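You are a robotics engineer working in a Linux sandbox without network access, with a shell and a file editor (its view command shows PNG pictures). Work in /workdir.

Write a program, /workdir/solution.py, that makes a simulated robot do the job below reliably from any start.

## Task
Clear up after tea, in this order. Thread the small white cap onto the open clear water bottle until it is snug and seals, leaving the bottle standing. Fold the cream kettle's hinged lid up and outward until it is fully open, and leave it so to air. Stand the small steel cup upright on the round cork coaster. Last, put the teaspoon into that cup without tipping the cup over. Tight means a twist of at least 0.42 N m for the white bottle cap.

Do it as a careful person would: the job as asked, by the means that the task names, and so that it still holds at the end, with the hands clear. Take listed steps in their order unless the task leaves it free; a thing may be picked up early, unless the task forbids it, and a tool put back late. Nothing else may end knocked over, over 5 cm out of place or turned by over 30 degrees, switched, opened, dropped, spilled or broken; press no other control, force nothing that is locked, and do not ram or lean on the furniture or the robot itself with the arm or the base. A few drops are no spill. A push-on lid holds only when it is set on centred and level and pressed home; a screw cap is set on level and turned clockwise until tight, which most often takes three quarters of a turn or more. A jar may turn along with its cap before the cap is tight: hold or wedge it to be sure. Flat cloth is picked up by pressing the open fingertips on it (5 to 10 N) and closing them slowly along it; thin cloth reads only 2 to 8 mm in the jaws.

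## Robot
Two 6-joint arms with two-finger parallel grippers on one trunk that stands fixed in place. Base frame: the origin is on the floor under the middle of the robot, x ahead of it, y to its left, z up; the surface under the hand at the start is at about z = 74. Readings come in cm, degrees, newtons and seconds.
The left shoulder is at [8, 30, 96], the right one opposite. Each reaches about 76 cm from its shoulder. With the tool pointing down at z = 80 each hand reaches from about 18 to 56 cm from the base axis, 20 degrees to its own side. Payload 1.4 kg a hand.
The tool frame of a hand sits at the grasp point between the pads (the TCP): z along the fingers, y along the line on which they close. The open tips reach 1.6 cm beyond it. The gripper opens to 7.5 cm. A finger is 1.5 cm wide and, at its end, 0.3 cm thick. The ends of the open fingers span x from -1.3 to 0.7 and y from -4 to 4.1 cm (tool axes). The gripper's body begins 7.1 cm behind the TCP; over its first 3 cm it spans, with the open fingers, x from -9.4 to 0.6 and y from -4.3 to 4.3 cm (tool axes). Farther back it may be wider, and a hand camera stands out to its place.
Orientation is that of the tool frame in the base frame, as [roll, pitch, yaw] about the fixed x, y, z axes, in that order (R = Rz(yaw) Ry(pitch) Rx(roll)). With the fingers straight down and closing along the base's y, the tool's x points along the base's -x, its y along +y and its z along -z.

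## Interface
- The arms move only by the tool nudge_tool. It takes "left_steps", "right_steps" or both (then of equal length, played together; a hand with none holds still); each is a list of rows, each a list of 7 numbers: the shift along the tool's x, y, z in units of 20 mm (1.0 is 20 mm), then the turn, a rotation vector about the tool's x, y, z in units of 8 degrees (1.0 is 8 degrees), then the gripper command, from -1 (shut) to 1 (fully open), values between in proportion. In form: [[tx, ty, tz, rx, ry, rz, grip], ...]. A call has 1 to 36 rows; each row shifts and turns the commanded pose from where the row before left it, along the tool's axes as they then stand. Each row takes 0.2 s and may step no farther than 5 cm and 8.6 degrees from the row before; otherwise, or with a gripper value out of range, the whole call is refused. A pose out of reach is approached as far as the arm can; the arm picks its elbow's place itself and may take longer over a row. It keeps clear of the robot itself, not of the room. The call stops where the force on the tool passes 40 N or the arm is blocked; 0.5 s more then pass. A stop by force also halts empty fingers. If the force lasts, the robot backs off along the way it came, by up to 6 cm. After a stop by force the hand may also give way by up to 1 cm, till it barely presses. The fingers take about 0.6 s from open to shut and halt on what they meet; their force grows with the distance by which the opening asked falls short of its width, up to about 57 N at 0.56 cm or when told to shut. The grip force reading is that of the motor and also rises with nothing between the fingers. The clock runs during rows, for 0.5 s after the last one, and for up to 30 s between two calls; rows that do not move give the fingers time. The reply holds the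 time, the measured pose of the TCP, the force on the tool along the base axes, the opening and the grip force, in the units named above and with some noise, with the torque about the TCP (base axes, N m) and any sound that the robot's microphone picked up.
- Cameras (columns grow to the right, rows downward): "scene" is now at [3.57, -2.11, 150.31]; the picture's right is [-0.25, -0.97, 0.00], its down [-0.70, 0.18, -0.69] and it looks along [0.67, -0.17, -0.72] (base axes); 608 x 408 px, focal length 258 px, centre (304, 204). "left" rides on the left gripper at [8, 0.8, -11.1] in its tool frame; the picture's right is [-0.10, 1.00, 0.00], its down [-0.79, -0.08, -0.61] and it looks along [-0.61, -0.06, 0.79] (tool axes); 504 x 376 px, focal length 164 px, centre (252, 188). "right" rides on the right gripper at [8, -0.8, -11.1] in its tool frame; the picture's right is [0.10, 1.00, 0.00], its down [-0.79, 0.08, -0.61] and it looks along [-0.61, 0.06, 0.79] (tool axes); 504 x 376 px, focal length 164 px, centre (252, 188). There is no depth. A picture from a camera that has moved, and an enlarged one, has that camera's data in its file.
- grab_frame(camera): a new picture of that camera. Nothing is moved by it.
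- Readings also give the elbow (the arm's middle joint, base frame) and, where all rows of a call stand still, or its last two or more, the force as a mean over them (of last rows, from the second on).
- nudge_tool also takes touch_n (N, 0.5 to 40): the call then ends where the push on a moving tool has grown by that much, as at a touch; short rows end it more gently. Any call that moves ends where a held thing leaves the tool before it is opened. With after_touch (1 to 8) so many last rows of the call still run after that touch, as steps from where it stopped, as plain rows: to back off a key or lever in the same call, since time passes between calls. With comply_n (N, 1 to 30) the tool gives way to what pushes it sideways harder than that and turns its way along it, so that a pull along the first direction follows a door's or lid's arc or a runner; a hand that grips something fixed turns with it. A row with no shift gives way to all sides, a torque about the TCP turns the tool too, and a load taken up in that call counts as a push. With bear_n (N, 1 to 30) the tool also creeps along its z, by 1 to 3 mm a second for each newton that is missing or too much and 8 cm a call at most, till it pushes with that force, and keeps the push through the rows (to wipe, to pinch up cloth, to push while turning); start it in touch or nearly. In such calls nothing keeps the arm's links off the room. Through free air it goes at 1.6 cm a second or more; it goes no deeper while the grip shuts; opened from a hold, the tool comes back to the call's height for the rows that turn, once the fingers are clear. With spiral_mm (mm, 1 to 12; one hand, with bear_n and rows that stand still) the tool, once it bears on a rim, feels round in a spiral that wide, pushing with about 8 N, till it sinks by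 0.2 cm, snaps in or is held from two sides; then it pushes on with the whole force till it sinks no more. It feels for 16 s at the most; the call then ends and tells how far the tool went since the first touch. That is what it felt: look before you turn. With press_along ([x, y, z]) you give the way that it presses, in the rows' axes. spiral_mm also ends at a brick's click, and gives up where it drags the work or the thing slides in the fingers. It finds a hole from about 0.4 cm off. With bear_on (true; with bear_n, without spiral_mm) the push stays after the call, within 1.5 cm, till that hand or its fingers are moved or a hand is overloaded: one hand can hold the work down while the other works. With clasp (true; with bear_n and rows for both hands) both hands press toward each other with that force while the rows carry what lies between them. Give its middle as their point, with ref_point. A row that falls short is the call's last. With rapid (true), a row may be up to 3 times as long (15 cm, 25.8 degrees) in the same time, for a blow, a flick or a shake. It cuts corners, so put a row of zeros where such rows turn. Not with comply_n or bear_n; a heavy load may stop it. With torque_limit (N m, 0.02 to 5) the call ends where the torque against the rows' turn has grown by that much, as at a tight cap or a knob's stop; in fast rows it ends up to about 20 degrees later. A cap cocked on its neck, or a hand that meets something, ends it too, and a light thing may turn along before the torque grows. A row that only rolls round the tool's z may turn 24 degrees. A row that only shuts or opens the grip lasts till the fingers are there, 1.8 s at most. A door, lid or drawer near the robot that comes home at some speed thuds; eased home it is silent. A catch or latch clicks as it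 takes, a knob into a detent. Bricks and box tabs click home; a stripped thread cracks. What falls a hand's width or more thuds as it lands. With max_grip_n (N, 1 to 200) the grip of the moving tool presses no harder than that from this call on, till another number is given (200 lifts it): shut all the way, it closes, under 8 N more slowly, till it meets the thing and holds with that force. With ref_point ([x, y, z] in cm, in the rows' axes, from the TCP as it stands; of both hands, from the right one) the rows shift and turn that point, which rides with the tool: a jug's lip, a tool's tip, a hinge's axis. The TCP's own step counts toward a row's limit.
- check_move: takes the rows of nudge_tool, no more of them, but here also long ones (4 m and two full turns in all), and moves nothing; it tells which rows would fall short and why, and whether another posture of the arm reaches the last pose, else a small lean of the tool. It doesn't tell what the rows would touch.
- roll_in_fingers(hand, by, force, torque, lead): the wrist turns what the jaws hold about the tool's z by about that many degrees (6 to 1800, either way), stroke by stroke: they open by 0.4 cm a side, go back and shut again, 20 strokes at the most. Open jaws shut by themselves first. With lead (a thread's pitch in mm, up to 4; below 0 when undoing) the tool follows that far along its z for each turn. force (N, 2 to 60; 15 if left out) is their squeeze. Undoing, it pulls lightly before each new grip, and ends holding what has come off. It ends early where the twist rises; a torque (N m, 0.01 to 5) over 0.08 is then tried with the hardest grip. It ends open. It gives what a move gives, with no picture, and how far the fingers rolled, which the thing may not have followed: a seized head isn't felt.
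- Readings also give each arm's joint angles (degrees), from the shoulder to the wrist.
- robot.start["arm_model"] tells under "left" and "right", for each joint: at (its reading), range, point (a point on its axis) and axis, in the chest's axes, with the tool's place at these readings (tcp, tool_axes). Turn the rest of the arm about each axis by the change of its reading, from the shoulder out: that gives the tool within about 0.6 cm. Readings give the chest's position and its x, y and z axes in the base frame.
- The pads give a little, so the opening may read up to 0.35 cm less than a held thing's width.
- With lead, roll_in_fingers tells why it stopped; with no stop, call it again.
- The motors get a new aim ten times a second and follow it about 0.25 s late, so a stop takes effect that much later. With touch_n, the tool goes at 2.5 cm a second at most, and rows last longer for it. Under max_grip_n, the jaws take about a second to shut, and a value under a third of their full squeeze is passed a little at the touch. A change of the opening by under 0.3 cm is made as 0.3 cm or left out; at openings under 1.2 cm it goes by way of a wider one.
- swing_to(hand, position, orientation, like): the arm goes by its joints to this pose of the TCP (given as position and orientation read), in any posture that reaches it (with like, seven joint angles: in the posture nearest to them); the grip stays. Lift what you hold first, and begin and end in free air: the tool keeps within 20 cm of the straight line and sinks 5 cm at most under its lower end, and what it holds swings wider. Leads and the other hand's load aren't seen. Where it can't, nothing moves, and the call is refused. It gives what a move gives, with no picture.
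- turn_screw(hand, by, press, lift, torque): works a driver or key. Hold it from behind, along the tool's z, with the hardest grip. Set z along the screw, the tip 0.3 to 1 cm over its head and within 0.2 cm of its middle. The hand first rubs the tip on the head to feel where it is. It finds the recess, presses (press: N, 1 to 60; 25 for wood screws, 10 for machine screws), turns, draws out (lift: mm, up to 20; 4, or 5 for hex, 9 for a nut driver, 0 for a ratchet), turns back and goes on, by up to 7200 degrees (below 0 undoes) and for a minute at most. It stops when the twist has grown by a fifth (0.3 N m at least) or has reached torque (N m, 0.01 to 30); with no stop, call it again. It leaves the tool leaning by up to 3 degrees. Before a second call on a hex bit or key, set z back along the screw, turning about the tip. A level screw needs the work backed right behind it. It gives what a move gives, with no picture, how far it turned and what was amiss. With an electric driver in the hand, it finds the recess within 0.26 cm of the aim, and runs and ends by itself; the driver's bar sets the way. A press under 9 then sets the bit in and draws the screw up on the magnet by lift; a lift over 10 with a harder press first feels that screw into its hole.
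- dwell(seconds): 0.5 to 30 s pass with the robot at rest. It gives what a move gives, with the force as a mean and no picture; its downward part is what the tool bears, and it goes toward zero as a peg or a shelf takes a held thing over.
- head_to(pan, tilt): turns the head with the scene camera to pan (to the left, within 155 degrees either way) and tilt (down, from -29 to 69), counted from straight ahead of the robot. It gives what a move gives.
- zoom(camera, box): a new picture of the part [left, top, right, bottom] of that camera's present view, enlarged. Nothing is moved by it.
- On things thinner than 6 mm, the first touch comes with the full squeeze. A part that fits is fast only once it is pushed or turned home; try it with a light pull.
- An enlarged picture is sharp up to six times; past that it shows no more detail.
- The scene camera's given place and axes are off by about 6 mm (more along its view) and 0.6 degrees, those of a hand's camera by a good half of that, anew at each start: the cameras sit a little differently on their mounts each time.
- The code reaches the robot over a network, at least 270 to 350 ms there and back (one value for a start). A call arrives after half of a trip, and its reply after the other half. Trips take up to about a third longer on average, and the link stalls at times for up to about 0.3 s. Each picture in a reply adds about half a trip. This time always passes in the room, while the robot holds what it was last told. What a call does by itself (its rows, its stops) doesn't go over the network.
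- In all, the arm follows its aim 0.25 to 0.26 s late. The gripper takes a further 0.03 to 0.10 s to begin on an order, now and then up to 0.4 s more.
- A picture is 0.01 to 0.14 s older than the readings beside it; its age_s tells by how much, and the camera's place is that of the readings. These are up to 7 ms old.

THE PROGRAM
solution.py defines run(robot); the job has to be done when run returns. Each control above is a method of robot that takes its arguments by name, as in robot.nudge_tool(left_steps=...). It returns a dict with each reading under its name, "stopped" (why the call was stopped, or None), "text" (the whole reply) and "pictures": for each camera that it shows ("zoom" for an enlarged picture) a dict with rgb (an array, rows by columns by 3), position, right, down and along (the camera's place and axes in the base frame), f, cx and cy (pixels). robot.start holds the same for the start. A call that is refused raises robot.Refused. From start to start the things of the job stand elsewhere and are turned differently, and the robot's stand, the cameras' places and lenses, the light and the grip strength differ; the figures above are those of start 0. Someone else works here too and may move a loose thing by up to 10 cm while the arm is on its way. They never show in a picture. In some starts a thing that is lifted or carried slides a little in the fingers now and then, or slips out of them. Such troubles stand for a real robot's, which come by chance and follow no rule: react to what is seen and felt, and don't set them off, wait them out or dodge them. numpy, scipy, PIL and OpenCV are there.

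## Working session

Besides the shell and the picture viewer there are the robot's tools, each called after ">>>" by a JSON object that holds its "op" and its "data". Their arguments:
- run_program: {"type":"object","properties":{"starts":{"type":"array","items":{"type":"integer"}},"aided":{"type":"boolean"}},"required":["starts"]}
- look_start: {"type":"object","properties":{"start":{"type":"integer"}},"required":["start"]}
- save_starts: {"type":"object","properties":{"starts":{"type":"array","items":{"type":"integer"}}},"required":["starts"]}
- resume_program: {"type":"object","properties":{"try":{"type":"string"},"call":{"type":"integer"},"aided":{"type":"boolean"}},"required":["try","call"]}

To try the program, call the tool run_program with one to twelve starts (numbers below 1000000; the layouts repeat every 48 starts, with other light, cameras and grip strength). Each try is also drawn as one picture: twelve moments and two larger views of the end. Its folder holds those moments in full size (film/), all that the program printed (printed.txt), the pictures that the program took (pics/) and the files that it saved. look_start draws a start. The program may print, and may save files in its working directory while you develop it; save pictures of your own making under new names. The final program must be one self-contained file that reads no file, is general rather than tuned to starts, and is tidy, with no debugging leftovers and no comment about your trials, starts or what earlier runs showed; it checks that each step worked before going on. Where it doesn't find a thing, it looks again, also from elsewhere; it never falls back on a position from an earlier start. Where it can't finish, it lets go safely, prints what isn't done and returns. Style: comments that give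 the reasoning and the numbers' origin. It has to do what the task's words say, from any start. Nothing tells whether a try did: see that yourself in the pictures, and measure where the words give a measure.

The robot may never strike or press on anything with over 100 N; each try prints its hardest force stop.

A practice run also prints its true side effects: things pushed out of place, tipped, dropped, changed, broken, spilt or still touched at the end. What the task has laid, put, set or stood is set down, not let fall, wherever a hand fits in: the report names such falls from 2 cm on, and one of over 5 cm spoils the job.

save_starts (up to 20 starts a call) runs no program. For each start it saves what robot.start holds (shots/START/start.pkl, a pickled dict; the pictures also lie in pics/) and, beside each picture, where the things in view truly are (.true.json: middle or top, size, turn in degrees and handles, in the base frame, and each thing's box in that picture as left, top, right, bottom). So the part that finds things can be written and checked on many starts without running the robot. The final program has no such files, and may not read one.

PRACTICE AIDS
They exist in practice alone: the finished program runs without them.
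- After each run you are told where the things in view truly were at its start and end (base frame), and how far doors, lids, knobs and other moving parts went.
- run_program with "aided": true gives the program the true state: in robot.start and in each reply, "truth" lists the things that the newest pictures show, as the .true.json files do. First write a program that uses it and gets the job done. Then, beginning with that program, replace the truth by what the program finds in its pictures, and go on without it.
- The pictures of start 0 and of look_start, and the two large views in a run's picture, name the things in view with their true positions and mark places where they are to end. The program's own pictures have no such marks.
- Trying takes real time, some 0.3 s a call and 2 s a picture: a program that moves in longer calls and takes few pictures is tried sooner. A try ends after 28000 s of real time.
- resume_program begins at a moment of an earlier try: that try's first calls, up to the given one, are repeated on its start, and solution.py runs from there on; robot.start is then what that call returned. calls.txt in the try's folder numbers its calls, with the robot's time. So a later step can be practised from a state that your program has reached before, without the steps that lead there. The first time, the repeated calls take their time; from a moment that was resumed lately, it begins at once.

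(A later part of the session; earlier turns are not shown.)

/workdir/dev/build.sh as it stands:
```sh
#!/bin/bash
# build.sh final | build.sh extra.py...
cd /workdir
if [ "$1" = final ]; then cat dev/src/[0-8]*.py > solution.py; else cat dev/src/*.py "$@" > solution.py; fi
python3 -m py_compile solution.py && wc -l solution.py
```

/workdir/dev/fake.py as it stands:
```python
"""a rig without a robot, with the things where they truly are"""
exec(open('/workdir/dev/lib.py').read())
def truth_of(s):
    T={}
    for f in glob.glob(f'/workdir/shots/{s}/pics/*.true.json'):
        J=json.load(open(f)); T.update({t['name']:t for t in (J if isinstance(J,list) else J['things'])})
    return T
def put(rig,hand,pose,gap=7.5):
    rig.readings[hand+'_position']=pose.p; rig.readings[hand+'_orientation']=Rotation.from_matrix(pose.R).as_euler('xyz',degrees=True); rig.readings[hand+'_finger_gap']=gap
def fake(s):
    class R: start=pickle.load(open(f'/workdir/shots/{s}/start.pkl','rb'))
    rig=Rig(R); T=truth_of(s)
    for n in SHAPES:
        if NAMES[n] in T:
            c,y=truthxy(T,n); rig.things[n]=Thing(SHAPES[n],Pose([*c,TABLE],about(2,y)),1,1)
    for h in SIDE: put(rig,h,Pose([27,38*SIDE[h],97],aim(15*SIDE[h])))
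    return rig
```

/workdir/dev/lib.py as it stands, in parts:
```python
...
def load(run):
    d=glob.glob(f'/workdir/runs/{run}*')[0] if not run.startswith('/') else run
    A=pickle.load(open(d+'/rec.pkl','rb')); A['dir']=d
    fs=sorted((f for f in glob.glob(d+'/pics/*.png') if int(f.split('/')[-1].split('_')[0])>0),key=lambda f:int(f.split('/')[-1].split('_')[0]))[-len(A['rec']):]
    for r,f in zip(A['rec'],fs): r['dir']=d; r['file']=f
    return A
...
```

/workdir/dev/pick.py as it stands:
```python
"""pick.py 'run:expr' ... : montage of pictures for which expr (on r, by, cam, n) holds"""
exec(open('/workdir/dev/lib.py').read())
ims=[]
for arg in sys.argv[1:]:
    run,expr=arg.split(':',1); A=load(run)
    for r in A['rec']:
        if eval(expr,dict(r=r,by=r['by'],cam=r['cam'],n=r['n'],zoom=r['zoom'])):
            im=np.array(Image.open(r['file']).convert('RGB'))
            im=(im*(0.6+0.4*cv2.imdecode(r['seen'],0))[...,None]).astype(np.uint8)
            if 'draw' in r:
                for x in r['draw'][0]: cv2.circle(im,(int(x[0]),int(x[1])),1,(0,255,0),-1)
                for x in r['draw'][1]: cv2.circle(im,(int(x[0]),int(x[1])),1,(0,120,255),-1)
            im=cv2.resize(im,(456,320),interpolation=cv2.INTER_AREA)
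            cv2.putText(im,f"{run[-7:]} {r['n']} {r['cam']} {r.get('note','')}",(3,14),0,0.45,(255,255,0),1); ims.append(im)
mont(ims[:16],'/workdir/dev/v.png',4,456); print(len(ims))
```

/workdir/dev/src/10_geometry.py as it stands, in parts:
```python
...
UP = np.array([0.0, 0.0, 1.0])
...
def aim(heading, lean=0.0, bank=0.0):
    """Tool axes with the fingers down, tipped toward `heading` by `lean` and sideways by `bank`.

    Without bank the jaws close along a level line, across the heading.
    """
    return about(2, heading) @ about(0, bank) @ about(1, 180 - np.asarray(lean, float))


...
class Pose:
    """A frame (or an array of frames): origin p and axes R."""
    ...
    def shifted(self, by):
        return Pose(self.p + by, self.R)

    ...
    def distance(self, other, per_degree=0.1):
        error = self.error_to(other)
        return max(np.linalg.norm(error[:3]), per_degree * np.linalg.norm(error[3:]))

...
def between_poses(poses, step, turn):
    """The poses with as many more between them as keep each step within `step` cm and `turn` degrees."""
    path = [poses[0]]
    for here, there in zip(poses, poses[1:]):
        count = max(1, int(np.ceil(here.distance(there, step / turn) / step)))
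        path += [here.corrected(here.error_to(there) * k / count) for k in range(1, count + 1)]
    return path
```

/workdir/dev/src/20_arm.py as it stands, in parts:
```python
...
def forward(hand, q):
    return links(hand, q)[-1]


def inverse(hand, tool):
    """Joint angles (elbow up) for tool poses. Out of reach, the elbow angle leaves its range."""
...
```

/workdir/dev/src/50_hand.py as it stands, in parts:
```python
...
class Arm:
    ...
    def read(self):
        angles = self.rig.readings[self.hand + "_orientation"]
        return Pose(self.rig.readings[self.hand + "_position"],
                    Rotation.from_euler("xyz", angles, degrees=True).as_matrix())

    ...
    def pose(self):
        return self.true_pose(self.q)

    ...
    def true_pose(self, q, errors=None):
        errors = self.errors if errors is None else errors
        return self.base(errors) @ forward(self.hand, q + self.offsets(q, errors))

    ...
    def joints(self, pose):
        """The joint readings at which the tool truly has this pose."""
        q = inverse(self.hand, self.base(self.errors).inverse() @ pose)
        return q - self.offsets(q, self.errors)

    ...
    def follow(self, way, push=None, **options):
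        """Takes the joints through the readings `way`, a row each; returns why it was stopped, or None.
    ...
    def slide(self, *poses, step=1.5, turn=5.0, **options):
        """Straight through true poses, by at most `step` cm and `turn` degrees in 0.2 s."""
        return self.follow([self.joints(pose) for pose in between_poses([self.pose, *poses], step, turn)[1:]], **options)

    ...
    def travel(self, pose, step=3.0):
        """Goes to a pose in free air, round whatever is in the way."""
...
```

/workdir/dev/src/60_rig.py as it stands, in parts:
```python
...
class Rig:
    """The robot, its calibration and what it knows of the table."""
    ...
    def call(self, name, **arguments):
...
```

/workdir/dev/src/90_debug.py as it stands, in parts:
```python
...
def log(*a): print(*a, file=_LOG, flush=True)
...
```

View /workdir/dev/v.png

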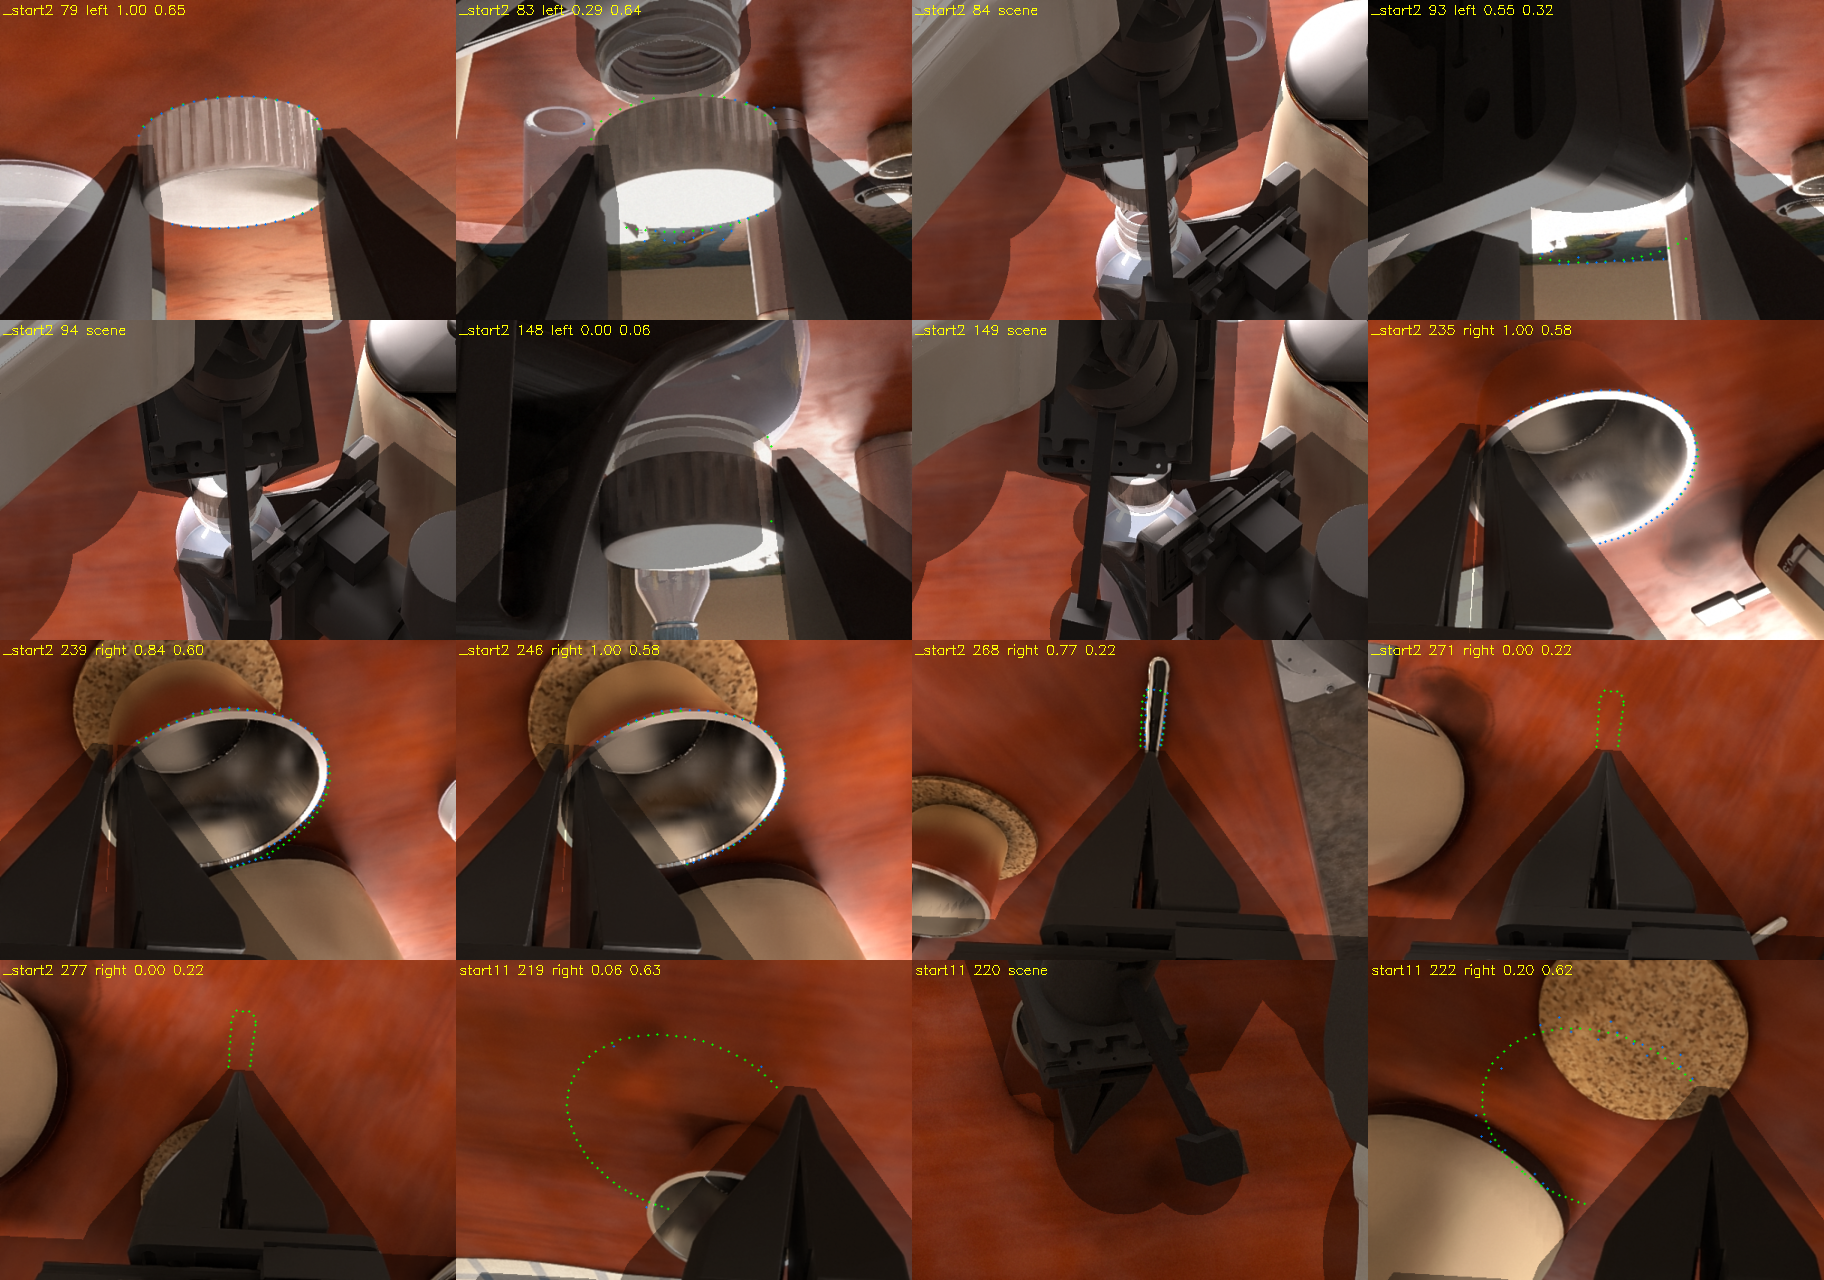

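```bash
cd /workdir && sed -n '/^hold/,/STEP open/p' runs/024_start12/log.txt | cut -c1-175 | head -75; grep '^stroke' runs/024_start{2,7,11}/log.txt | cut -c1-50,100-220 | head -0; grep -h '^stroke' runs/024_start{2,7,11}/log.txt | sed 's/stopped in row.*one/STOP/'; python3 dev/pick.py "024_start12:'in_hand' in by and n<160 or by[2]=='cap_bottle'"
```

```text
hold 46.0 91.0 12.7 0.89 0.39
  #57 85.1 r n=1 [ 27.33 -38.83  97.23] F [-1.7, 0.7, 0.1] T [0.01, 0.02, 0.02] g 7.49 0.1  
  #58 93.5 r n=36 [59.77 10.83 95.7 ] F [-7.1, -5.3, 2.0] T [-0.07, 0.05, -0.07] g 7.49 0.0  
  #59 105.3 r n=5 [57.51 13.05 86.57] F [-1.8, -0.9, 2.7] T [-0.07, -0.01, -0.02] g 7.49 0.1  
again bottle scene [62.63 18.58 74.  ] [62.64 18.58 74.  ] 0.9758064516129032 0.779874213836478 water bottle:[62.4, 18.3, 82.9] y-105.0 t0
  #61 107.2 r n=3 [59.82 15.5  86.78] F [-6.9, -6.7, 4.4] T [0.04, -0.12, 0.03] g 7.49 0.0  
  #62 108.3 r n=1 [59.83 15.53 86.52] F [-4.2, -4.9, 3.1] T [0.01, -0.04, 0.03] g 7.49 0.1  
  #63 109.3 r n=1 [59.8  15.52 86.48] F [2.5, 2.1, -1.5] T [0.04, -0.09, 0.03] g 7.49 0.1  
  #64 110.4 r n=1 [59.75 15.54 86.35] F [1.0, 0.5, -0.6] T [-0.06, -0.06, 0.0] g 7.49 0.0  
  #65 112.5 r n=6 [62.18 17.97 86.62] F [-6.3, -6.2, 2.3] T [0.0, -0.05, 0.08] g 7.49 0.1  
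  #66 113.5 r n=1 [62.26 18.05 86.5 ] F [-8.6, -8.2, 2.8] T [0.05, -0.17, 0.01] g 7.49 0.1  
  #67 115.2 r n=1 [62.17 18.17 86.51] F [-3.5, -1.9, 1.6] T [-0.04, -0.03, 0.05] g 6.4 34.2 {'max_grip_n': 40} 
held bottle [62.64 18.58 74.  ] [62.62 18.58 91.9 ] 0.9710144927536232 0.4339622641509434 water bottle:[62.4, 18.3, 83.0] y-105.0 t0
cap [ 35.  15. -35.] 1.7727276569510098 2.665
  #70 118.1 l n=1 [27.43 37.79 96.83] F [-0.9, -1.1, 0.0] T [-0.02, 0.02, -0.06] g 6.51 0.0  
  #71 121.9 l n=14 [57.52 27.21 82.24] F [-12.3, -0.6, 0.9] T [0.04, 0.05, 0.03] g 6.51 0.1  
  #72 123.4 l n=1 [56.92 27.17 81.68] F [-11.5, -1.0, 0.3] T [0.03, -0.03, 0.1] g 6.51 0.1  
  #73 124.6 l n=1 [57.58 27.14 82.28] F [-6.4, -0.2, -0.8] T [0.04, -0.04, -0.01] g 6.51 0.1  
  #74 125.8 l n=1 [57.49 27.15 82.05] F [-0.4, -0.5, -0.9] T [0.01, 0.0, 0.0] g 6.51 0.0  
again cap left [57.55 26.31 74.  ] [57.54 26.29 74.  ] 1.0 1.0 white bottle cap:[57.4, 26.0, 74.8] y-180.0 t0
  #77 129.2 l n=3 [57.31 27.2  78.43] F [2.1, -1.0, 1.1] T [0.05, 0.1, 0.03] g 6.51 0.0  
  #78 131.3 l n=5 [57.29 27.06 75.92] F [1.5, 0.7, 0.0] T [-0.02, 0.08, 0.04] g 6.51 0.0  
  #79 133.2 l n=1 [57.26 27.05 75.76] F [-1.9, -0.4, 1.7] T [0.03, 0.04, -0.02] g 4.2 42.3 {'max_grip_n': 45} 
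  #80 135.0 l n=4 [57.13 27.14 78.32] F [-0.1, -0.6, -1.8] T [0.0, -0.05, -0.03] g 4.2 42.4  
in hand cap 4.2 0.7647058823529411 0.6538461538461539 [-0.    0.01 -0.03 -0.   -0.32  0.  ] [57.39 26.39 76.56] white bottle cap:[57.2, 26.0, 77.3] y180.0 t1
  #83 142.3 l n=23 [61.29 18.42 95.35] F [8.6, -2.1, 0.3] T [0.04, 0.1, -0.06] g 4.2 42.3  
  #84 143.7 l n=1 [61.49 18.53 96.69] F [-6.1, 1.5, -0.8] T [-0.07, -0.04, -0.02] g 4.2 42.3  
  #85 145.0 l n=1 [61.23 18.48 95.4 ] F [11.7, -2.2, 2.8] T [0.02, 0.06, -0.08] g 4.2 41.4  
  #86 146.2 l n=1 [61.34 18.56 96.97] F [-6.7, 2.5, -2.1] T [0.0, -0.03, -0.02] g 4.2 41.5  
  #87 147.5 l n=1 [61.38 18.43 96.24] F [-2.7, 0.8, -1.7] T [-0.07, -0.03, 0.0] g 4.2 42.2  
  #88 148.8 l n=1 [61.37 18.49 96.69] F [-10.4, 3.3, -2.2] T [-0.07, -0.05, -0.09] g 4.2 42.1  
  #89 150.1 l n=1 [61.51 18.52 96.97] F [-3.3, 0.9, -0.9] T [0.01, -0.01, -0.01] g 4.2 41.9  
in hand cap 4.2 0.6285714285714286 0.6730769230769231 [-0.05 -0.02 -0.03  0.   -1.6   0.  ] [62.29 18.74 95.22] white bottle cap:[62.2, 18.4, 96.1] y-92.0 t1
  #93 153.8 l n=2 [61.93 18.18 94.22] F [11.2, -2.7, 2.0] T [-0.01, 0.09, -0.03] g 4.2 42.1  
  #94 155.0 l n=1 [61.83 18.48 94.48] F [-7.7, 2.1, -2.5] T [-0.05, -0.03, 0.04] g 4.2 41.7  
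  #95 156.2 l n=1 [61.95 18.21 94.27] F [2.4, -0.3, 2.7] T [0.01, 0.1, -0.09] g 4.2 42.1  
  #96 157.5 l n=1 [61.72 18.5  94.17] F [-11.3, 3.3, -3.6] T [-0.1, -0.07, 0.02] g 4.2 42.1  
  #97 158.7 l n=1 [62.15 18.22 94.37] F [2.3, -0.5, 1.3] T [0.0, 0.07, -0.06] g 4.2 42.4  
  #98 159.9 l n=1 [61.72 18.5  93.8 ] F [-2.7, -0.5, -1.2] T [0.0, -0.04, 0.08] g 4.2 42.0  
  #99 162.7 l n=6 [61.78 18.32 92.79] F [6.2, -2.5, 2.6] T [0.14, 0.15, 0.04] g 4.2 41.6  
in hand cap 4.2 0.0 0.0 [0. 0. 0. 0. 0. 0.] [62.56 18.56 91.03] white bottle cap:[62.5, 18.3, 91.8] y-92.0 t1
  #102 169.1 l n=17 [61.94 19.12 92.63] F [-7.6, 0.2, -0.5] T [0.06, -0.15, 0.13] g 4.2 41.4 {'torque_limit': 0.62} 
stroke 49.79414824463291 None [-0.    0.12 16.87] 4.2
  #103 170.4 l n=1 [61.97 19.12 92.67] F [-12.2, 0.7, -2.4] T [0.1, -0.26, 0.07] g 4.2 42.5  
  #104 172.7 l n=1 [61.96 19.   92.74] F [-0.8, 0.3, -0.1] T [-0.01, 0.01, 0.01] g 5.6 0.0  
  #105 175.7 l n=9 [62.13 18.29 93.08] F [9.3, -2.8, 3.5] T [0.06, 0.11, -0.05] g 5.6 0.0  
  #106 183.0 l n=1 [62.01 18.24 93.07] F [-5.7, 2.8, -2.3] T [-0.06, -0.04, -0.1] g 5.6 0.1  
  #107 201.1 l n=1 [61.95 18.46 92.34] F [5.8, -1.6, 1.4] T [0.01, 0.01, -0.03] g 5.6 0.0  
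  #108 232.1 l n=1 [61.79 18.38 92.62] F [4.3, -1.0, 1.6] T [0.0, 0.08, 0.05] g 5.6 0.0  
  #109 233.8 l n=1 [61.73 18.34 92.63] F [-8.4, 1.8, -0.5] T [0.01, -0.05, -0.03] g 4.17 43.3 {'max_grip_n': 45} 
  #110 238.2 l n=17 [61.87 19.19 92.49] F [-9.3, 0.0, 0.0] T [-0.01, -0.08, 0.08] g 4.17 43.0 {'torque_limit': 0.62} 
stroke 99.48903843898196 None [-0.08  0.17 16.74] 4.17
  #111 239.5 l n=1 [61.88 19.18 92.6 ] F [3.0, -0.5, 3.3] T [-0.02, 0.04, 0.06] g 4.17 43.4  
  #112 240.9 l n=1 [61.76 19.18 92.23] F [0.6, -0.7, -0.4] T [-0.07, -0.02, 0.02] g 5.56 0.1  
  #113 243.8 l n=9 [61.77 18.34 92.58] F [-13.7, 4.9, -3.3] T [-0.03, -0.04, -0.07] g 5.56 0.1  
  #114 245.1 l n=1 [61.81 18.3  92.71] F [-8.0, 2.2, -1.7] T [-0.03, -0.03, -0.05] g 5.56 0.0  
  #115 246.3 l n=1 [61.84 18.3  92.59] F [-13.4, 5.0, -3.8] T [-0.04, -0.05, -0.13] g 5.56 0.1  
  #116 248.0 l n=1 [61.9  18.28 92.55] F [-0.9, 0.2, 1.1] T [-0.04, 0.04, -0.04] g 4.17 44.4 {'max_grip_n': 45} 
  #117 252.5 l n=17 [61.97 19.08 92.36] F [-9.0, 0.8, 0.2] T [-0.17, 0.01, 0.13] g 4.17 44.2 {'torque_limit': 0.62} 
stroke 148.61696076786674 None [ 0.02  0.05 16.6 ] 4.17
  #118 253.7 l n=1 [62.02 19.03 92.4 ] F [-10.6, 0.9, -0.6] T [-0.03, 0.0, -0.01] g 4.17 44.0  
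  #119 255.5 l n=1 [62.01 19.03 92.5 ] F [2.7, 0.1, 0.8] T [0.0, 0.01, -0.02] g 5.56 0.0  
  #120 258.4 l n=9 [61.81 18.37 92.26] F [-11.6, 3.4, -3.0] T [-0.03, -0.04, -0.1] g 5.56 0.0  
  #121 259.6 l n=1 [61.92 18.51 92.28] F [-5.4, 1.0, -0.5] T [0.0, -0.08, -0.02] g 5.56 0.1  
  #122 261.0 l n=1 [61.89 18.35 92.27] F [10.2, -3.2, 2.5] T [0.09, 0.06, 0.07] g 5.56 0.0  
  #123 262.6 l n=1 [61.83 18.26 91.99] F [5.2, -2.1, 0.9] T [-0.02, 0.03, -0.05] g 4.17 43.2 {'max_grip_n': 45} 
  #124 267.0 l n=17 [61.86 19.08 91.75] F [-7.4, 0.4, 0.8] T [-0.11, 0.14, 0.13] g 4.17 42.6 {'torque_limit': 0.62} 
stroke 197.5694657019014 None [-0.09  0.05 15.99] 4.17
  #125 268.3 l n=1 [61.92 19.16 91.85] F [9.6, -1.2, 5.6] T [0.09, 0.08, 0.03] g 4.17 42.6  
  #126 270.1 l n=1 [61.96 19.11 91.9 ] F [1.0, -0.9, 0.4] T [0.03, 0.03, 0.01] g 5.56 0.0  
  #127 273.0 l n=9 [61.76 18.43 91.54] F [-12.4, 3.8, -2.0] T [-0.1, -0.04, -0.04] g 5.56 0.2  
  #128 274.3 l n=1 [61.77 18.42 91.56] F [-7.1, 2.0, -1.2] T [-0.03, 0.01, -0.05] g 5.56 0.1  
  #129 275.6 l n=1 [61.8  18.44 91.64] F [-6.5, 2.3, -1.6] T [-0.03, -0.06, -0.12] g 5.56 0.0  
  #130 276.8 l n=1 [61.82 18.43 91.62] F [-6.4, 2.6, -1.7] T [-0.01, 0.02, -0.07] g 5.56 0.1  
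  #131 278.0 l n=1 [61.96 18.27 91.89] F [-15.2, 5.3, -2.7] T [0.0, -0.1, -0.02] g 5.56 0.0  
stroke 75.36676749831071 None [-0.    0.13 16.82] 4.2
stroke 149.93051875988823 None [-0.15  0.39 16.55] 4.2
stroke 224.32354404957673 None [-0.15  0.2  16.34] 4.2
stroke 298.6912350917596 None [-0.16  0.16 16.19] 4.2
stroke 373.5033725990015 None [-0.05  0.19 16.19] 4.17
stroke 445.39922349535345 None [ 0.17  0.27 16.15] 4.17
stroke 459.63473172195006 STOP [ 0.18  0.43 15.9 ] 4.2
stroke 124.65772723860698 None [-0.19  0.12 17.15] 4.18
stroke 249.20423859138333 None [ 0.01 -0.04 16.99] 4.2
stroke 373.9669367209909 None [ 0.1   0.04 16.73] 4.2
stroke 498.9208159440453 None [ 0.16  0.16 16.24] 4.2
stroke 564.5559900682142 STOP [ 0.1   0.03 16.09] 4.18
stroke 124.29246009477902 None [-0.23 -0.13 16.97] 4.16
stroke 248.90232814792978 None [-0.26 -0.02 16.84] 4.19
stroke 373.2243292687661 None [-0.3   0.01 16.65] 4.19
stroke 445.9681120593811 STOP [-0.38  0.01 16.53] 4.19
8
```

View /workdir/dev/v.png

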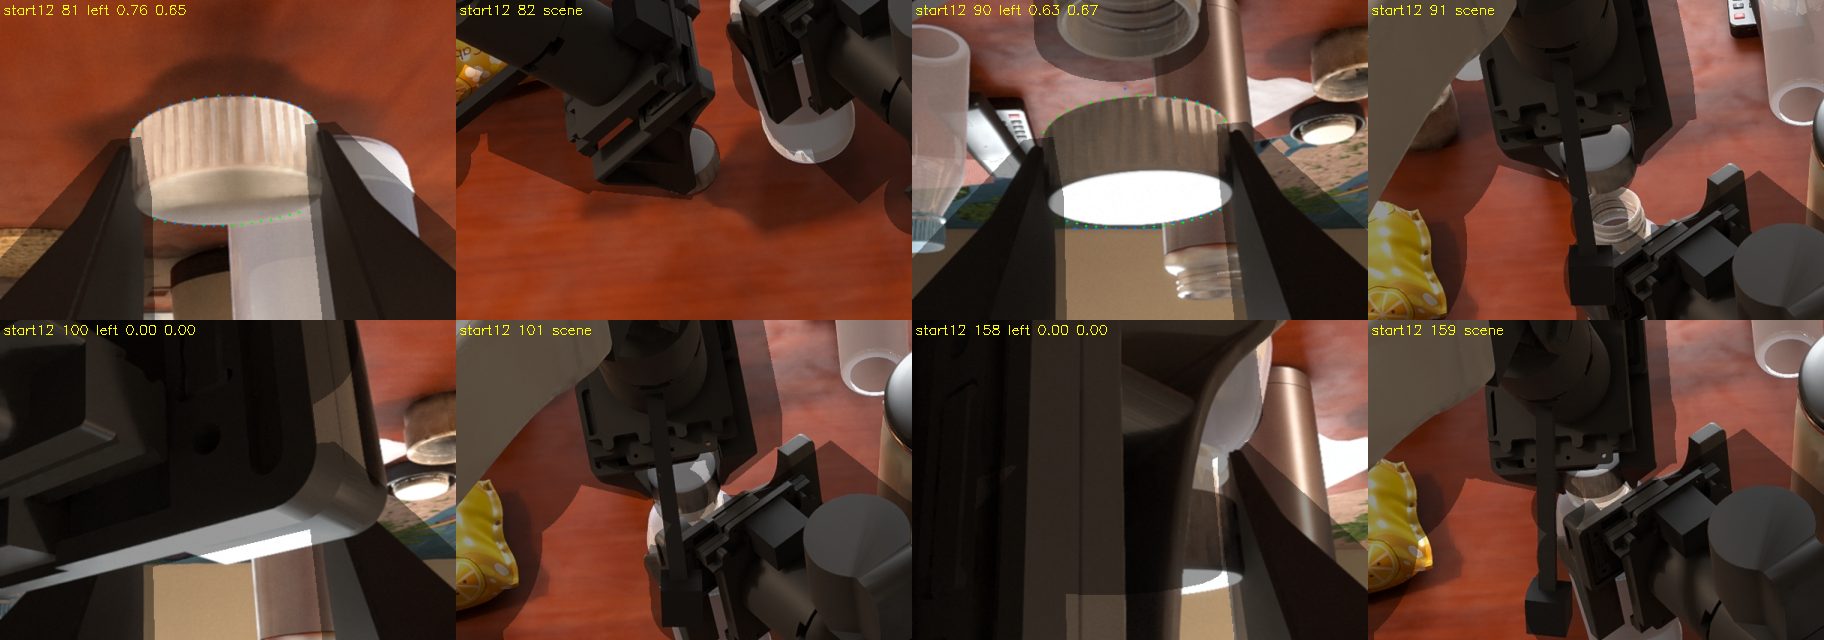

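```bash
cd /workdir && python3 - <<'EOF'
exec(open('/workdir/dev/fake.py').read())
A=load('024_start2'); rig=fake(2); arm=rig.arms['left']; arm.errors=A['errors']['left']
for r in A['rec']:
    if r['n'] in (79,83,93):
        q=r['arms']['left'][3]; read=forward('left',q)
        print(r['n'],q,'read',read.p,'true',arm.true_pose(q).p,'cam from q',(read@arm.mount).p,'given',r['given'][0])
EOF
sed -n 78,95p runs/024_start2/calls.txt; ls runs/024_start2/pics | grep json | sed -n 36,48p; grep -n "#8[0-9] " runs/024_start2/log.txt | cut -c1-120
```

```text
79 [-12.5   45.27  90.76  13.84  13.92  21.45] read [54.81 16.69 78.38] true [55.47 16.99 78.73] cam from q [45.39 25.17 83.43] given [45.42 25.18 83.4 ]
83 [-31.73  60.55  18.23  74.8  -23.83 -38.25] read [55.25  4.5  96.89] true [55.85  4.52 96.86] cam from q [ 42.55   2.56 101.49] given [ 42.49   2.59 100.83]
93 [-31.98  52.58  42.88  57.64 -23.93 -37.93] read [55.37  4.2  93.01] true [55.96  4.29 92.97] cam from q [42.62  2.37 97.52] given [42.58  2.37 97.48]
78 139.0 s nudge_tool
79 139.5 s zoom
80 140.3 s zoom
81 145.3 s nudge_tool
82 146.8 s nudge_tool
83 147.3 s zoom
84 148.1 s zoom
85 148.8 s zoom
86 150.5 s nudge_tool
87 151.8 s nudge_tool
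88 153.2 s nudge_tool
89 154.8 s nudge_tool
90 156.0 s nudge_tool
91 157.4 s nudge_tool
92 159.8 s nudge_tool
93 160.3 s zoom
94 161.1 s zoom
95 169.2 s nudge_tool
063_zoom.json
064_zoom.json
065_zoom.json
066_zoom.json
068_zoom.json
072_zoom.json
080_zoom.json
081_zoom.json
087_left.json
088_zoom.json
096_zoom.json
097_zoom.json
101_zoom.json
43:  #81 145.3 l n=18 [55.58  4.3  96.32] F [-3.9, 2.7, -1.2] T [-0.08, 0.04, -0.09] g 4.2 40.3  
44:  #82 146.8 l n=1 [55.85  4.52 96.86] F [3.9, -2.2, 1.1] T [0.0, 0.15, -0.09] g 4.2 40.6  
46:  #86 150.5 l n=2 [55.71  4.39 93.97] F [0.2, -0.8, 0.6] T [0.0, 0.0, 0.03] g 4.2 40.8  
47:  #87 151.8 l n=1 [56.16  4.32 94.75] F [-6.3, 3.7, -3.1] T [0.01, -0.05, 0.03] g 4.2 40.0  
48:  #88 153.2 l n=1 [55.75  4.31 93.86] F [12.0, -8.2, 3.6] T [0.06, 0.09, -0.03] g 4.2 41.0  
49:  #89 154.8 l n=1 [56.01  4.42 94.63] F [9.1, -4.4, 2.0] T [0.08, 0.07, -0.06] g 4.2 41.1  
```

```bash
cd /workdir && cat > dev/e10.py <<'EOF'
def run(robot):
    rig=Rig(robot); arm=rig.arms['left']
    arm.slide(arm.pose.shifted(9*UP))
    base=Pose([61,18.5,94.2],aim(15,35))
    arm.travel(base)
    rng=np.random.default_rng(1)
    def trace(tag,goal):
        out=[arm.pose.p-goal.p]; J=[rig.readings['left_joint angles']]
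        for k in range(3): rig.call('dwell',seconds=0.5); out.append(arm.pose.p-goal.p)
        log('T',tag,*out,'lead',inverse('left',arm.command)-arm.q,'q',arm.q[1:4])
    for base in (base,Pose([55.8,4.4,94.2],aim(10,35)),Pose([48,18,94],aim(0,20))):
      arm.travel(base)
      for rows in (1,4):
        for k in range(7):
            goal=base.shifted(rng.normal(size=3)*0.25)
            d=max(arm.pose.distance(goal),0.01)
            arm.follow([arm.joints(p) for p in between_poses([arm.pose,goal],d/rows*1.01,5)[1:]])
            trace(rows,goal)
EOF
dev/build.sh dev/e10.py
```

```text
1524 solution.py
```

>>> {"op": "run_program", "data": {"starts": [35], "aided": true}}

```text
start 35: the program ran to its end; ended at 230 s after 173 calls; force stops 0; side effects: none; picture: runs/025_start35/film.png
truly, at the start (base frame, cm): water bottle middle [26.9, 10.5, 82.9], turned 85.0 degrees; kettle lid middle [56.3, -6.3, 93.9], turned to -0.0 degrees (shut 0.0, open 82.0); steel cup middle [36.1, -22.3, 76.6], turned -117.0 degrees; coaster middle [39.2, 4.3, 74.3], turned -93.0 degrees; teaspoon middle [25.3, -10.2, 74.7], turned 40.0 degrees; white bottle cap middle [46.0, 19.6, 74.8], turned -180.0 degrees; kettle switch middle [61.5, -16.1, 76.2], turned to -0.0 degrees (shut 0.0, open 14.0); kettle middle [59.1, -6.4, 83.8], turned 0.0 degrees; wipe pack lid middle [69.5, 36.5, 79.0], turned to -0.0 degrees (shut 0.0, open 150.0); wet wipe pack middle [69.5, 36.5, 76.6], turned 112.0 degrees; battery middle [55.5, -56.0, 74.5], turned 90.0 degrees; battery middle [58.0, -56.0, 74.5], turned -100.0 degrees; drying cloth middle [72.9, -42.2, 74.1], its own corners [[83.5, -26.3, 74.2], [57.9, -31.3, 74.5], [62.7, -57.2, 74.1], [88.2, -52.1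, 74.3]], 100% lying open; used battery box middle [53.0, -65.5, 76.2], turned -180.0 degrees
truly, at the end (base frame, cm): water bottle middle [26.9, 10.5, 82.9], turned 85.0 degrees; kettle lid middle [56.3, -6.3, 93.9], turned to -0.0 degrees (shut 0.0, open 82.0); steel cup middle [36.1, -22.3, 76.6], turned -117.0 degrees; coaster middle [39.2, 4.3, 74.3], turned -93.0 degrees; teaspoon middle [25.3, -10.2, 74.7], turned 40.0 degrees; white bottle cap middle [46.0, 19.6, 74.8], turned -180.0 degrees; kettle switch middle [61.5, -16.1, 76.2], turned to -0.0 degrees (shut 0.0, open 14.0); kettle middle [59.1, -6.4, 83.8], turned 0.0 degrees; wipe pack lid middle [69.5, 36.5, 79.0], turned to -0.0 degrees (shut 0.0, open 150.0); wet wipe pack middle [69.5, 36.5, 76.6], turned 112.0 degrees; battery middle [55.5, -56.0, 74.5], turned 90.0 degrees; battery middle [58.0, -56.0, 74.5], turned -100.0 degrees; blue bottle cap middle [81.6, 2.5, 89.8], turned 180.0 degrees; drying cloth middle [72.9, -42.2, 74.1], its own corners [[83.5, -26.3, 74.2], [57.9, -31.3, 74.5], [62.7, -57.2, 74.1], [88.2, -52.1, 74.3]], 100% lying open; frosted bottle middle [81.6, 2.5, 82.1], turned -180.0 degrees; used battery box middle [53.0, -65.5, 76.2], turned -180.0 degrees
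truly, parts that move: kettle lid turns from 0 (shut) to 82 (open) degrees: -0 at the start, -0 to -0 on the way, -0 at the end; kettle switch turns from 0 (shut) to 14 (open) degrees: -0 at the start, -0 to -0 on the way, -0 at the end; wipe pack lid turns from 0 (shut) to 150 (open) degrees: -0 at the start, -0 to -0 on the way, -0 at the end
```

```bash
cd /workdir && grep '^T' runs/025_start35/log.txt
```

```text
T 1 [0.03 0.   0.02] [0.02 0.   0.04] [0.03 0.01 0.04] [0.03 0.01 0.04] lead [ 0.22  0.07  0.7  -0.42  0.41  0.28] q [50.51 44.13 53.97]
T 1 [-0.08 -0.11 -0.84] [-0.09 -0.12 -0.85] [-0.09 -0.12 -0.84] [-0.09 -0.12 -0.83] lead [-0.07 -1.61  0.7  -0.71  0.25 -0.18] q [49.41 47.72 52.34]
T 1 [0.13 0.07 0.4 ] [0.13 0.07 0.42] [0.13 0.07 0.43] [0.14 0.08 0.44] lead [ 0.1  -0.88  0.98 -0.44 -0.01  0.25] q [49.48 45.23 53.43]
T 1 [ 0.02 -0.1   0.22] [ 0.02 -0.1   0.21] [ 0.02 -0.1   0.2 ] [ 0.01 -0.1   0.2 ] lead [-0.11  0.9  -0.62  0.59 -0.05 -0.2 ] q [49.89 44.92 53.33]
T 1 [ 0.11 -0.09 -0.23] [ 0.11 -0.07 -0.33] [ 0.11 -0.08 -0.33] [ 0.11 -0.08 -0.33] lead [-0.08 -1.16  0.71 -0.29  0.03  0.05] q [49.67 46.98 52.02]
T 1 [0.11 0.04 0.35] [0.12 0.05 0.34] [0.12 0.05 0.34] [0.12 0.05 0.34] lead [0.16 0.57 0.27 0.09 0.39 0.3 ] q [50.39 44.2  53.48]
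T 1 [ 0.12 -0.1  -0.36] [ 0.13 -0.09 -0.33] [ 0.13 -0.09 -0.32] [ 0.13 -0.1  -0.32] lead [-0.14 -1.62  1.66 -1.    0.32  0.06] q [50.18 45.65 53.06]
T 4 [ 0.1   0.02 -0.39] [ 0.1   0.02 -0.41] [ 0.1   0.03 -0.4 ] [ 0.1   0.03 -0.39] lead [ 0.18 -1.47  1.24 -0.77  0.4   0.3 ] q [50.21 45.19 53.41]
T 4 [-0.01  0.02 -0.38] [-0.02  0.02 -0.39] [-0.02  0.01 -0.38] [-0.02  0.01 -0.38] lead [-0.2  -1.3   1.01 -0.88 -0.28 -0.42] q [48.53 48.75 51.97]
T 4 [ 0.1  0.1 -0. ] [0.11 0.1  0.01] [0.11 0.1  0.02] [0.12 0.11 0.02] lead [ 0.12 -0.19  1.11 -0.59  0.45  0.19] q [50.18 44.83 53.67]
T 4 [ 0.1  -0.09  0.08] [ 0.1  -0.1   0.09] [ 0.1  -0.1   0.09] [ 0.11 -0.1   0.09] lead [-0.14 -0.13  1.15 -0.48  0.26 -0.21] q [53.03 39.83 55.67]
T 4 [ 0.08  0.   -0.21] [ 0.09  0.   -0.2 ] [ 0.09  0.01 -0.2 ] [ 0.09  0.01 -0.19] lead [ 0.19 -1.69  2.15 -1.47  0.42  0.48] q [52.94 39.91 55.98]
T 4 [ 0.01  0.08 -0.41] [ 0.    0.08 -0.43] [ 0.    0.07 -0.42] [-0.01  0.07 -0.42] lead [-0.24 -1.36  1.06 -0.93 -0.14 -0.02] q [50.61 44.91 53.74]
T 4 [-0.01  0.11 -0.31] [-0.01  0.15 -0.36] [-0.01  0.15 -0.35] [-0.01  0.15 -0.35] lead [ 0.09 -0.8   0.09 -0.17  0.39  0.2 ] q [50.4  45.73 52.73]
T 1 [-0.    0.    0.03] [ 0.04 -0.01  0.02] [ 0.04 -0.01  0.02] [ 0.04 -0.02  0.02] lead [-0.23  0.57 -0.34  0.43 -0.36 -0.11] q [54.36 36.86 60.75]
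T 1 [ 0.04  0.07 -0.52] [ 0.05  0.11 -0.55] [ 0.05  0.12 -0.54] [ 0.05  0.12 -0.53] lead [ 0.1  -0.66 -0.6   0.42  0.01  0.13] q [53.74 39.44 59.09]
T 1 [ 0.1   0.13 -0.05] [ 0.11  0.15 -0.04] [ 0.11  0.15 -0.04] [ 0.12  0.15 -0.03] lead [-0.   -0.31  0.22  0.02  0.24  0.21] q [54.19 37.04 60.73]
T 1 [ 0.15  0.1  -0.39] [ 0.1   0.12 -0.46] [ 0.09  0.12 -0.46] [ 0.09  0.12 -0.46] lead [-0.35 -1.56  1.34 -0.96 -0.28 -0.41] q [53.24 40.07 59.27]
T 1 [0.21 0.08 0.08] [0.19 0.09 0.08] [0.19 0.09 0.08] [0.19 0.08 0.08] lead [-0.32  0.09  0.65 -0.   -0.11 -0.28] q [56.43 32.28 63.13]
T 1 [ 0.07 -0.   -0.47] [ 0.07 -0.   -0.46] [ 0.07 -0.   -0.45] [ 0.07 -0.   -0.44] lead [-0.27 -1.69  1.64 -1.07  0.19 -0.12] q [55.65 35.42 61.59]
T 1 [ 0.06  0.03 -0.48] [ 0.06  0.04 -0.5 ] [ 0.06  0.04 -0.5 ] [ 0.07  0.05 -0.49] lead [ 0.17 -1.31  0.74 -0.44  0.38  0.08] q [54.06 38.98 59.37]
T 4 [ 0.02 -0.11 -0.38] [ 0.02 -0.1  -0.41] [ 0.02 -0.1  -0.41] [ 0.02 -0.1  -0.4 ] lead [-0.11 -1.03  0.37 -0.12  0.25 -0.45] q [52.78 40.88 58.58]
T 4 [ 0.11 -0.04  0.15] [ 0.11 -0.04  0.14] [ 0.12 -0.03  0.13] [ 0.12 -0.03  0.13] lead [ 0.17  0.2   0.57 -0.34  0.28  0.26] q [53.44 39.27 59.04]
T 4 [-0.04  0.21 -0.23] [-0.04  0.21 -0.22] [-0.04  0.21 -0.22] [-0.04  0.22 -0.22] lead [ 0.04 -0.78  0.41  0.07  0.28  0.15] q [53.24 39.46 59.67]
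T 4 [ 0.13  0.07 -0.29] [ 0.13  0.06 -0.27] [ 0.13  0.06 -0.26] [ 0.13  0.05 -0.25] lead [-0.21 -1.09  0.75 -0.35  0.11 -0.23] q [52.93 39.94 59.22]
T 4 [-0.03  0.08  0.08] [-0.03  0.07  0.08] [-0.03  0.07  0.08] [-0.03  0.06  0.08] lead [-0.16  0.71 -0.46  0.27  0.55 -0.08] q [54.44 37.39 60.18]
T 4 [0.13 0.12 0.27] [0.13 0.12 0.27] [0.13 0.11 0.28] [0.13 0.11 0.29] lead [-0.34 -1.48  1.93 -1.14  0.38 -0.2 ] q [55.06 34.39 62.64]
T 4 [0.07 0.12 0.28] [0.06 0.12 0.27] [0.06 0.11 0.26] [0.05 0.11 0.26] lead [-0.31 -0.89  1.56 -1.23  0.31 -0.21] q [55.12 35.5  61.49]
T 1 [-0.07  0.08 -0.03] [-0.07  0.08 -0.02] [-0.06  0.08 -0.01] [-0.06  0.09 -0.01] lead [ 0.17 -0.73  0.64 -0.79  0.46  0.35] q [28.95 77.45 54.49]
T 1 [ 0.1  -0.08 -0.18] [ 0.1  -0.08 -0.18] [ 0.09 -0.09 -0.18] [ 0.09 -0.09 -0.18] lead [-0.08 -1.09  0.78 -0.44  0.37 -0.25] q [28.81 77.43 54.54]
T 1 [0.04 0.08 0.03] [0.05 0.09 0.04] [0.06 0.08 0.05] [0.06 0.08 0.06] lead [ 0.08 -0.04 -0.38 -0.33  0.28  0.12] q [28.82 77.24 54.38]
T 1 [-0.06  0.11 -0.21] [-0.06  0.09 -0.19] [-0.05  0.09 -0.19] [-0.05  0.1  -0.18] lead [ 0.13 -0.63  0.08 -0.18  0.28  0.01] q [28.19 79.92 52.63]
T 1 [-0.05  0.09 -0.13] [-0.05  0.08 -0.12] [-0.05  0.08 -0.11] [0.02 0.03 0.01] lead [-0.16  0.46 -0.18  0.16 -0.04 -0.24] q [28.52 78.54 53.67]
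T 1 [-0.07 -0.08  0.09] [-0.07 -0.09  0.1 ] [-0.06 -0.09  0.1 ] [-0.06 -0.1   0.1 ] lead [-0.01  0.58 -0.14  0.02  0.42 -0.19] q [28.73 76.7  55.29]
T 1 [ 0.06 -0.07 -0.24] [ 0.06 -0.06 -0.25] [ 0.06 -0.06 -0.25] [ 0.05 -0.05 -0.24] lead [ 0.31 -1.08  0.64 -0.44  0.44  0.29] q [28.67 77.33 54.9 ]
T 4 [-0.01 -0.03 -0.11] [-0.01 -0.03 -0.1 ] [-0.02 -0.04 -0.11] [-0.02 -0.04 -0.11] lead [-0.16  0.67  0.05 -0.01  0.18 -0.44] q [28.77 78.5  53.28]
T 4 [0.   0.06 0.  ] [0.01 0.06 0.  ] [0.02 0.07 0.01] [0.02 0.07 0.01] lead [ 0.11  0.52 -0.27  0.24  0.27  0.18] q [29.55 76.56 54.54]
T 4 [-0.02  0.02 -0.24] [-0.03  0.02 -0.24] [-0.03  0.02 -0.24] [-0.04  0.02 -0.24] lead [-0.2  -0.89  0.36  0.36 -0.24 -0.44] q [28.8  77.34 54.83]
T 4 [ 0.01  0.11 -0.12] [ 0.    0.11 -0.12] [ 0.    0.12 -0.12] [ 0.    0.12 -0.12] lead [ 0.03 -0.6   0.15 -0.16 -0.3  -0.16] q [28.45 78.53 53.67]
T 4 [-0.03  0.04 -0.07] [-0.03  0.03 -0.06] [-0.02  0.02 -0.06] [-0.02  0.02 -0.06] lead [-0.14  0.76 -0.81  0.7  -0.07 -0.24] q [28.7  77.25 54.58]
T 4 [-0.08 -0.07  0.01] [-0.09 -0.07  0.01] [-0.09 -0.07  0.  ] [-0.09 -0.07 -0.01] lead [ 0.07  0.84  0.03 -0.15  0.51 -0.11] q [29.4  77.85 53.3 ]
T 4 [-0.19  0.1  -0.2 ] [-0.19  0.11 -0.19] [-0.19  0.12 -0.19] [-0.19  0.12 -0.19] lead [ 0.24 -0.87  0.5  -0.19  0.54  0.08] q [28.63 78.5  54.15]
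```

```bash
cd /workdir
python3 dev/pick.py "023_start0:by[1:3]==['close_up','open_kettle'] or by[:2]==['close_up','open_kettle'] or by[:2]==['close_up','cap_bottle'] and cam=='scene' or by[:3]==['close_up','look','put_spoon'] and n>262" "023_start1:by[:2]==['close_up','open_kettle'] or by[:2]==['close_up','cap_bottle'] and cam=='scene' or by[:3]==['close_up','look','put_spoon'] and n>348" $(for s in 7 9 12; do echo "024_start$s:by[:2]==['close_up','open_kettle']or(by[:2]==['close_up','cap_bottle'])*(cam=='scene')or(r)is(A['rec'][-1])" | sed "s/(r)is(A\['rec'\]\[-1\])/(by[:3]==['close_up','look','put_spoon'])*(r['arms']['right'][0][1]<-35)*(r['arms']['left'][0][1]>35)/"; done)
```

```text
15
```

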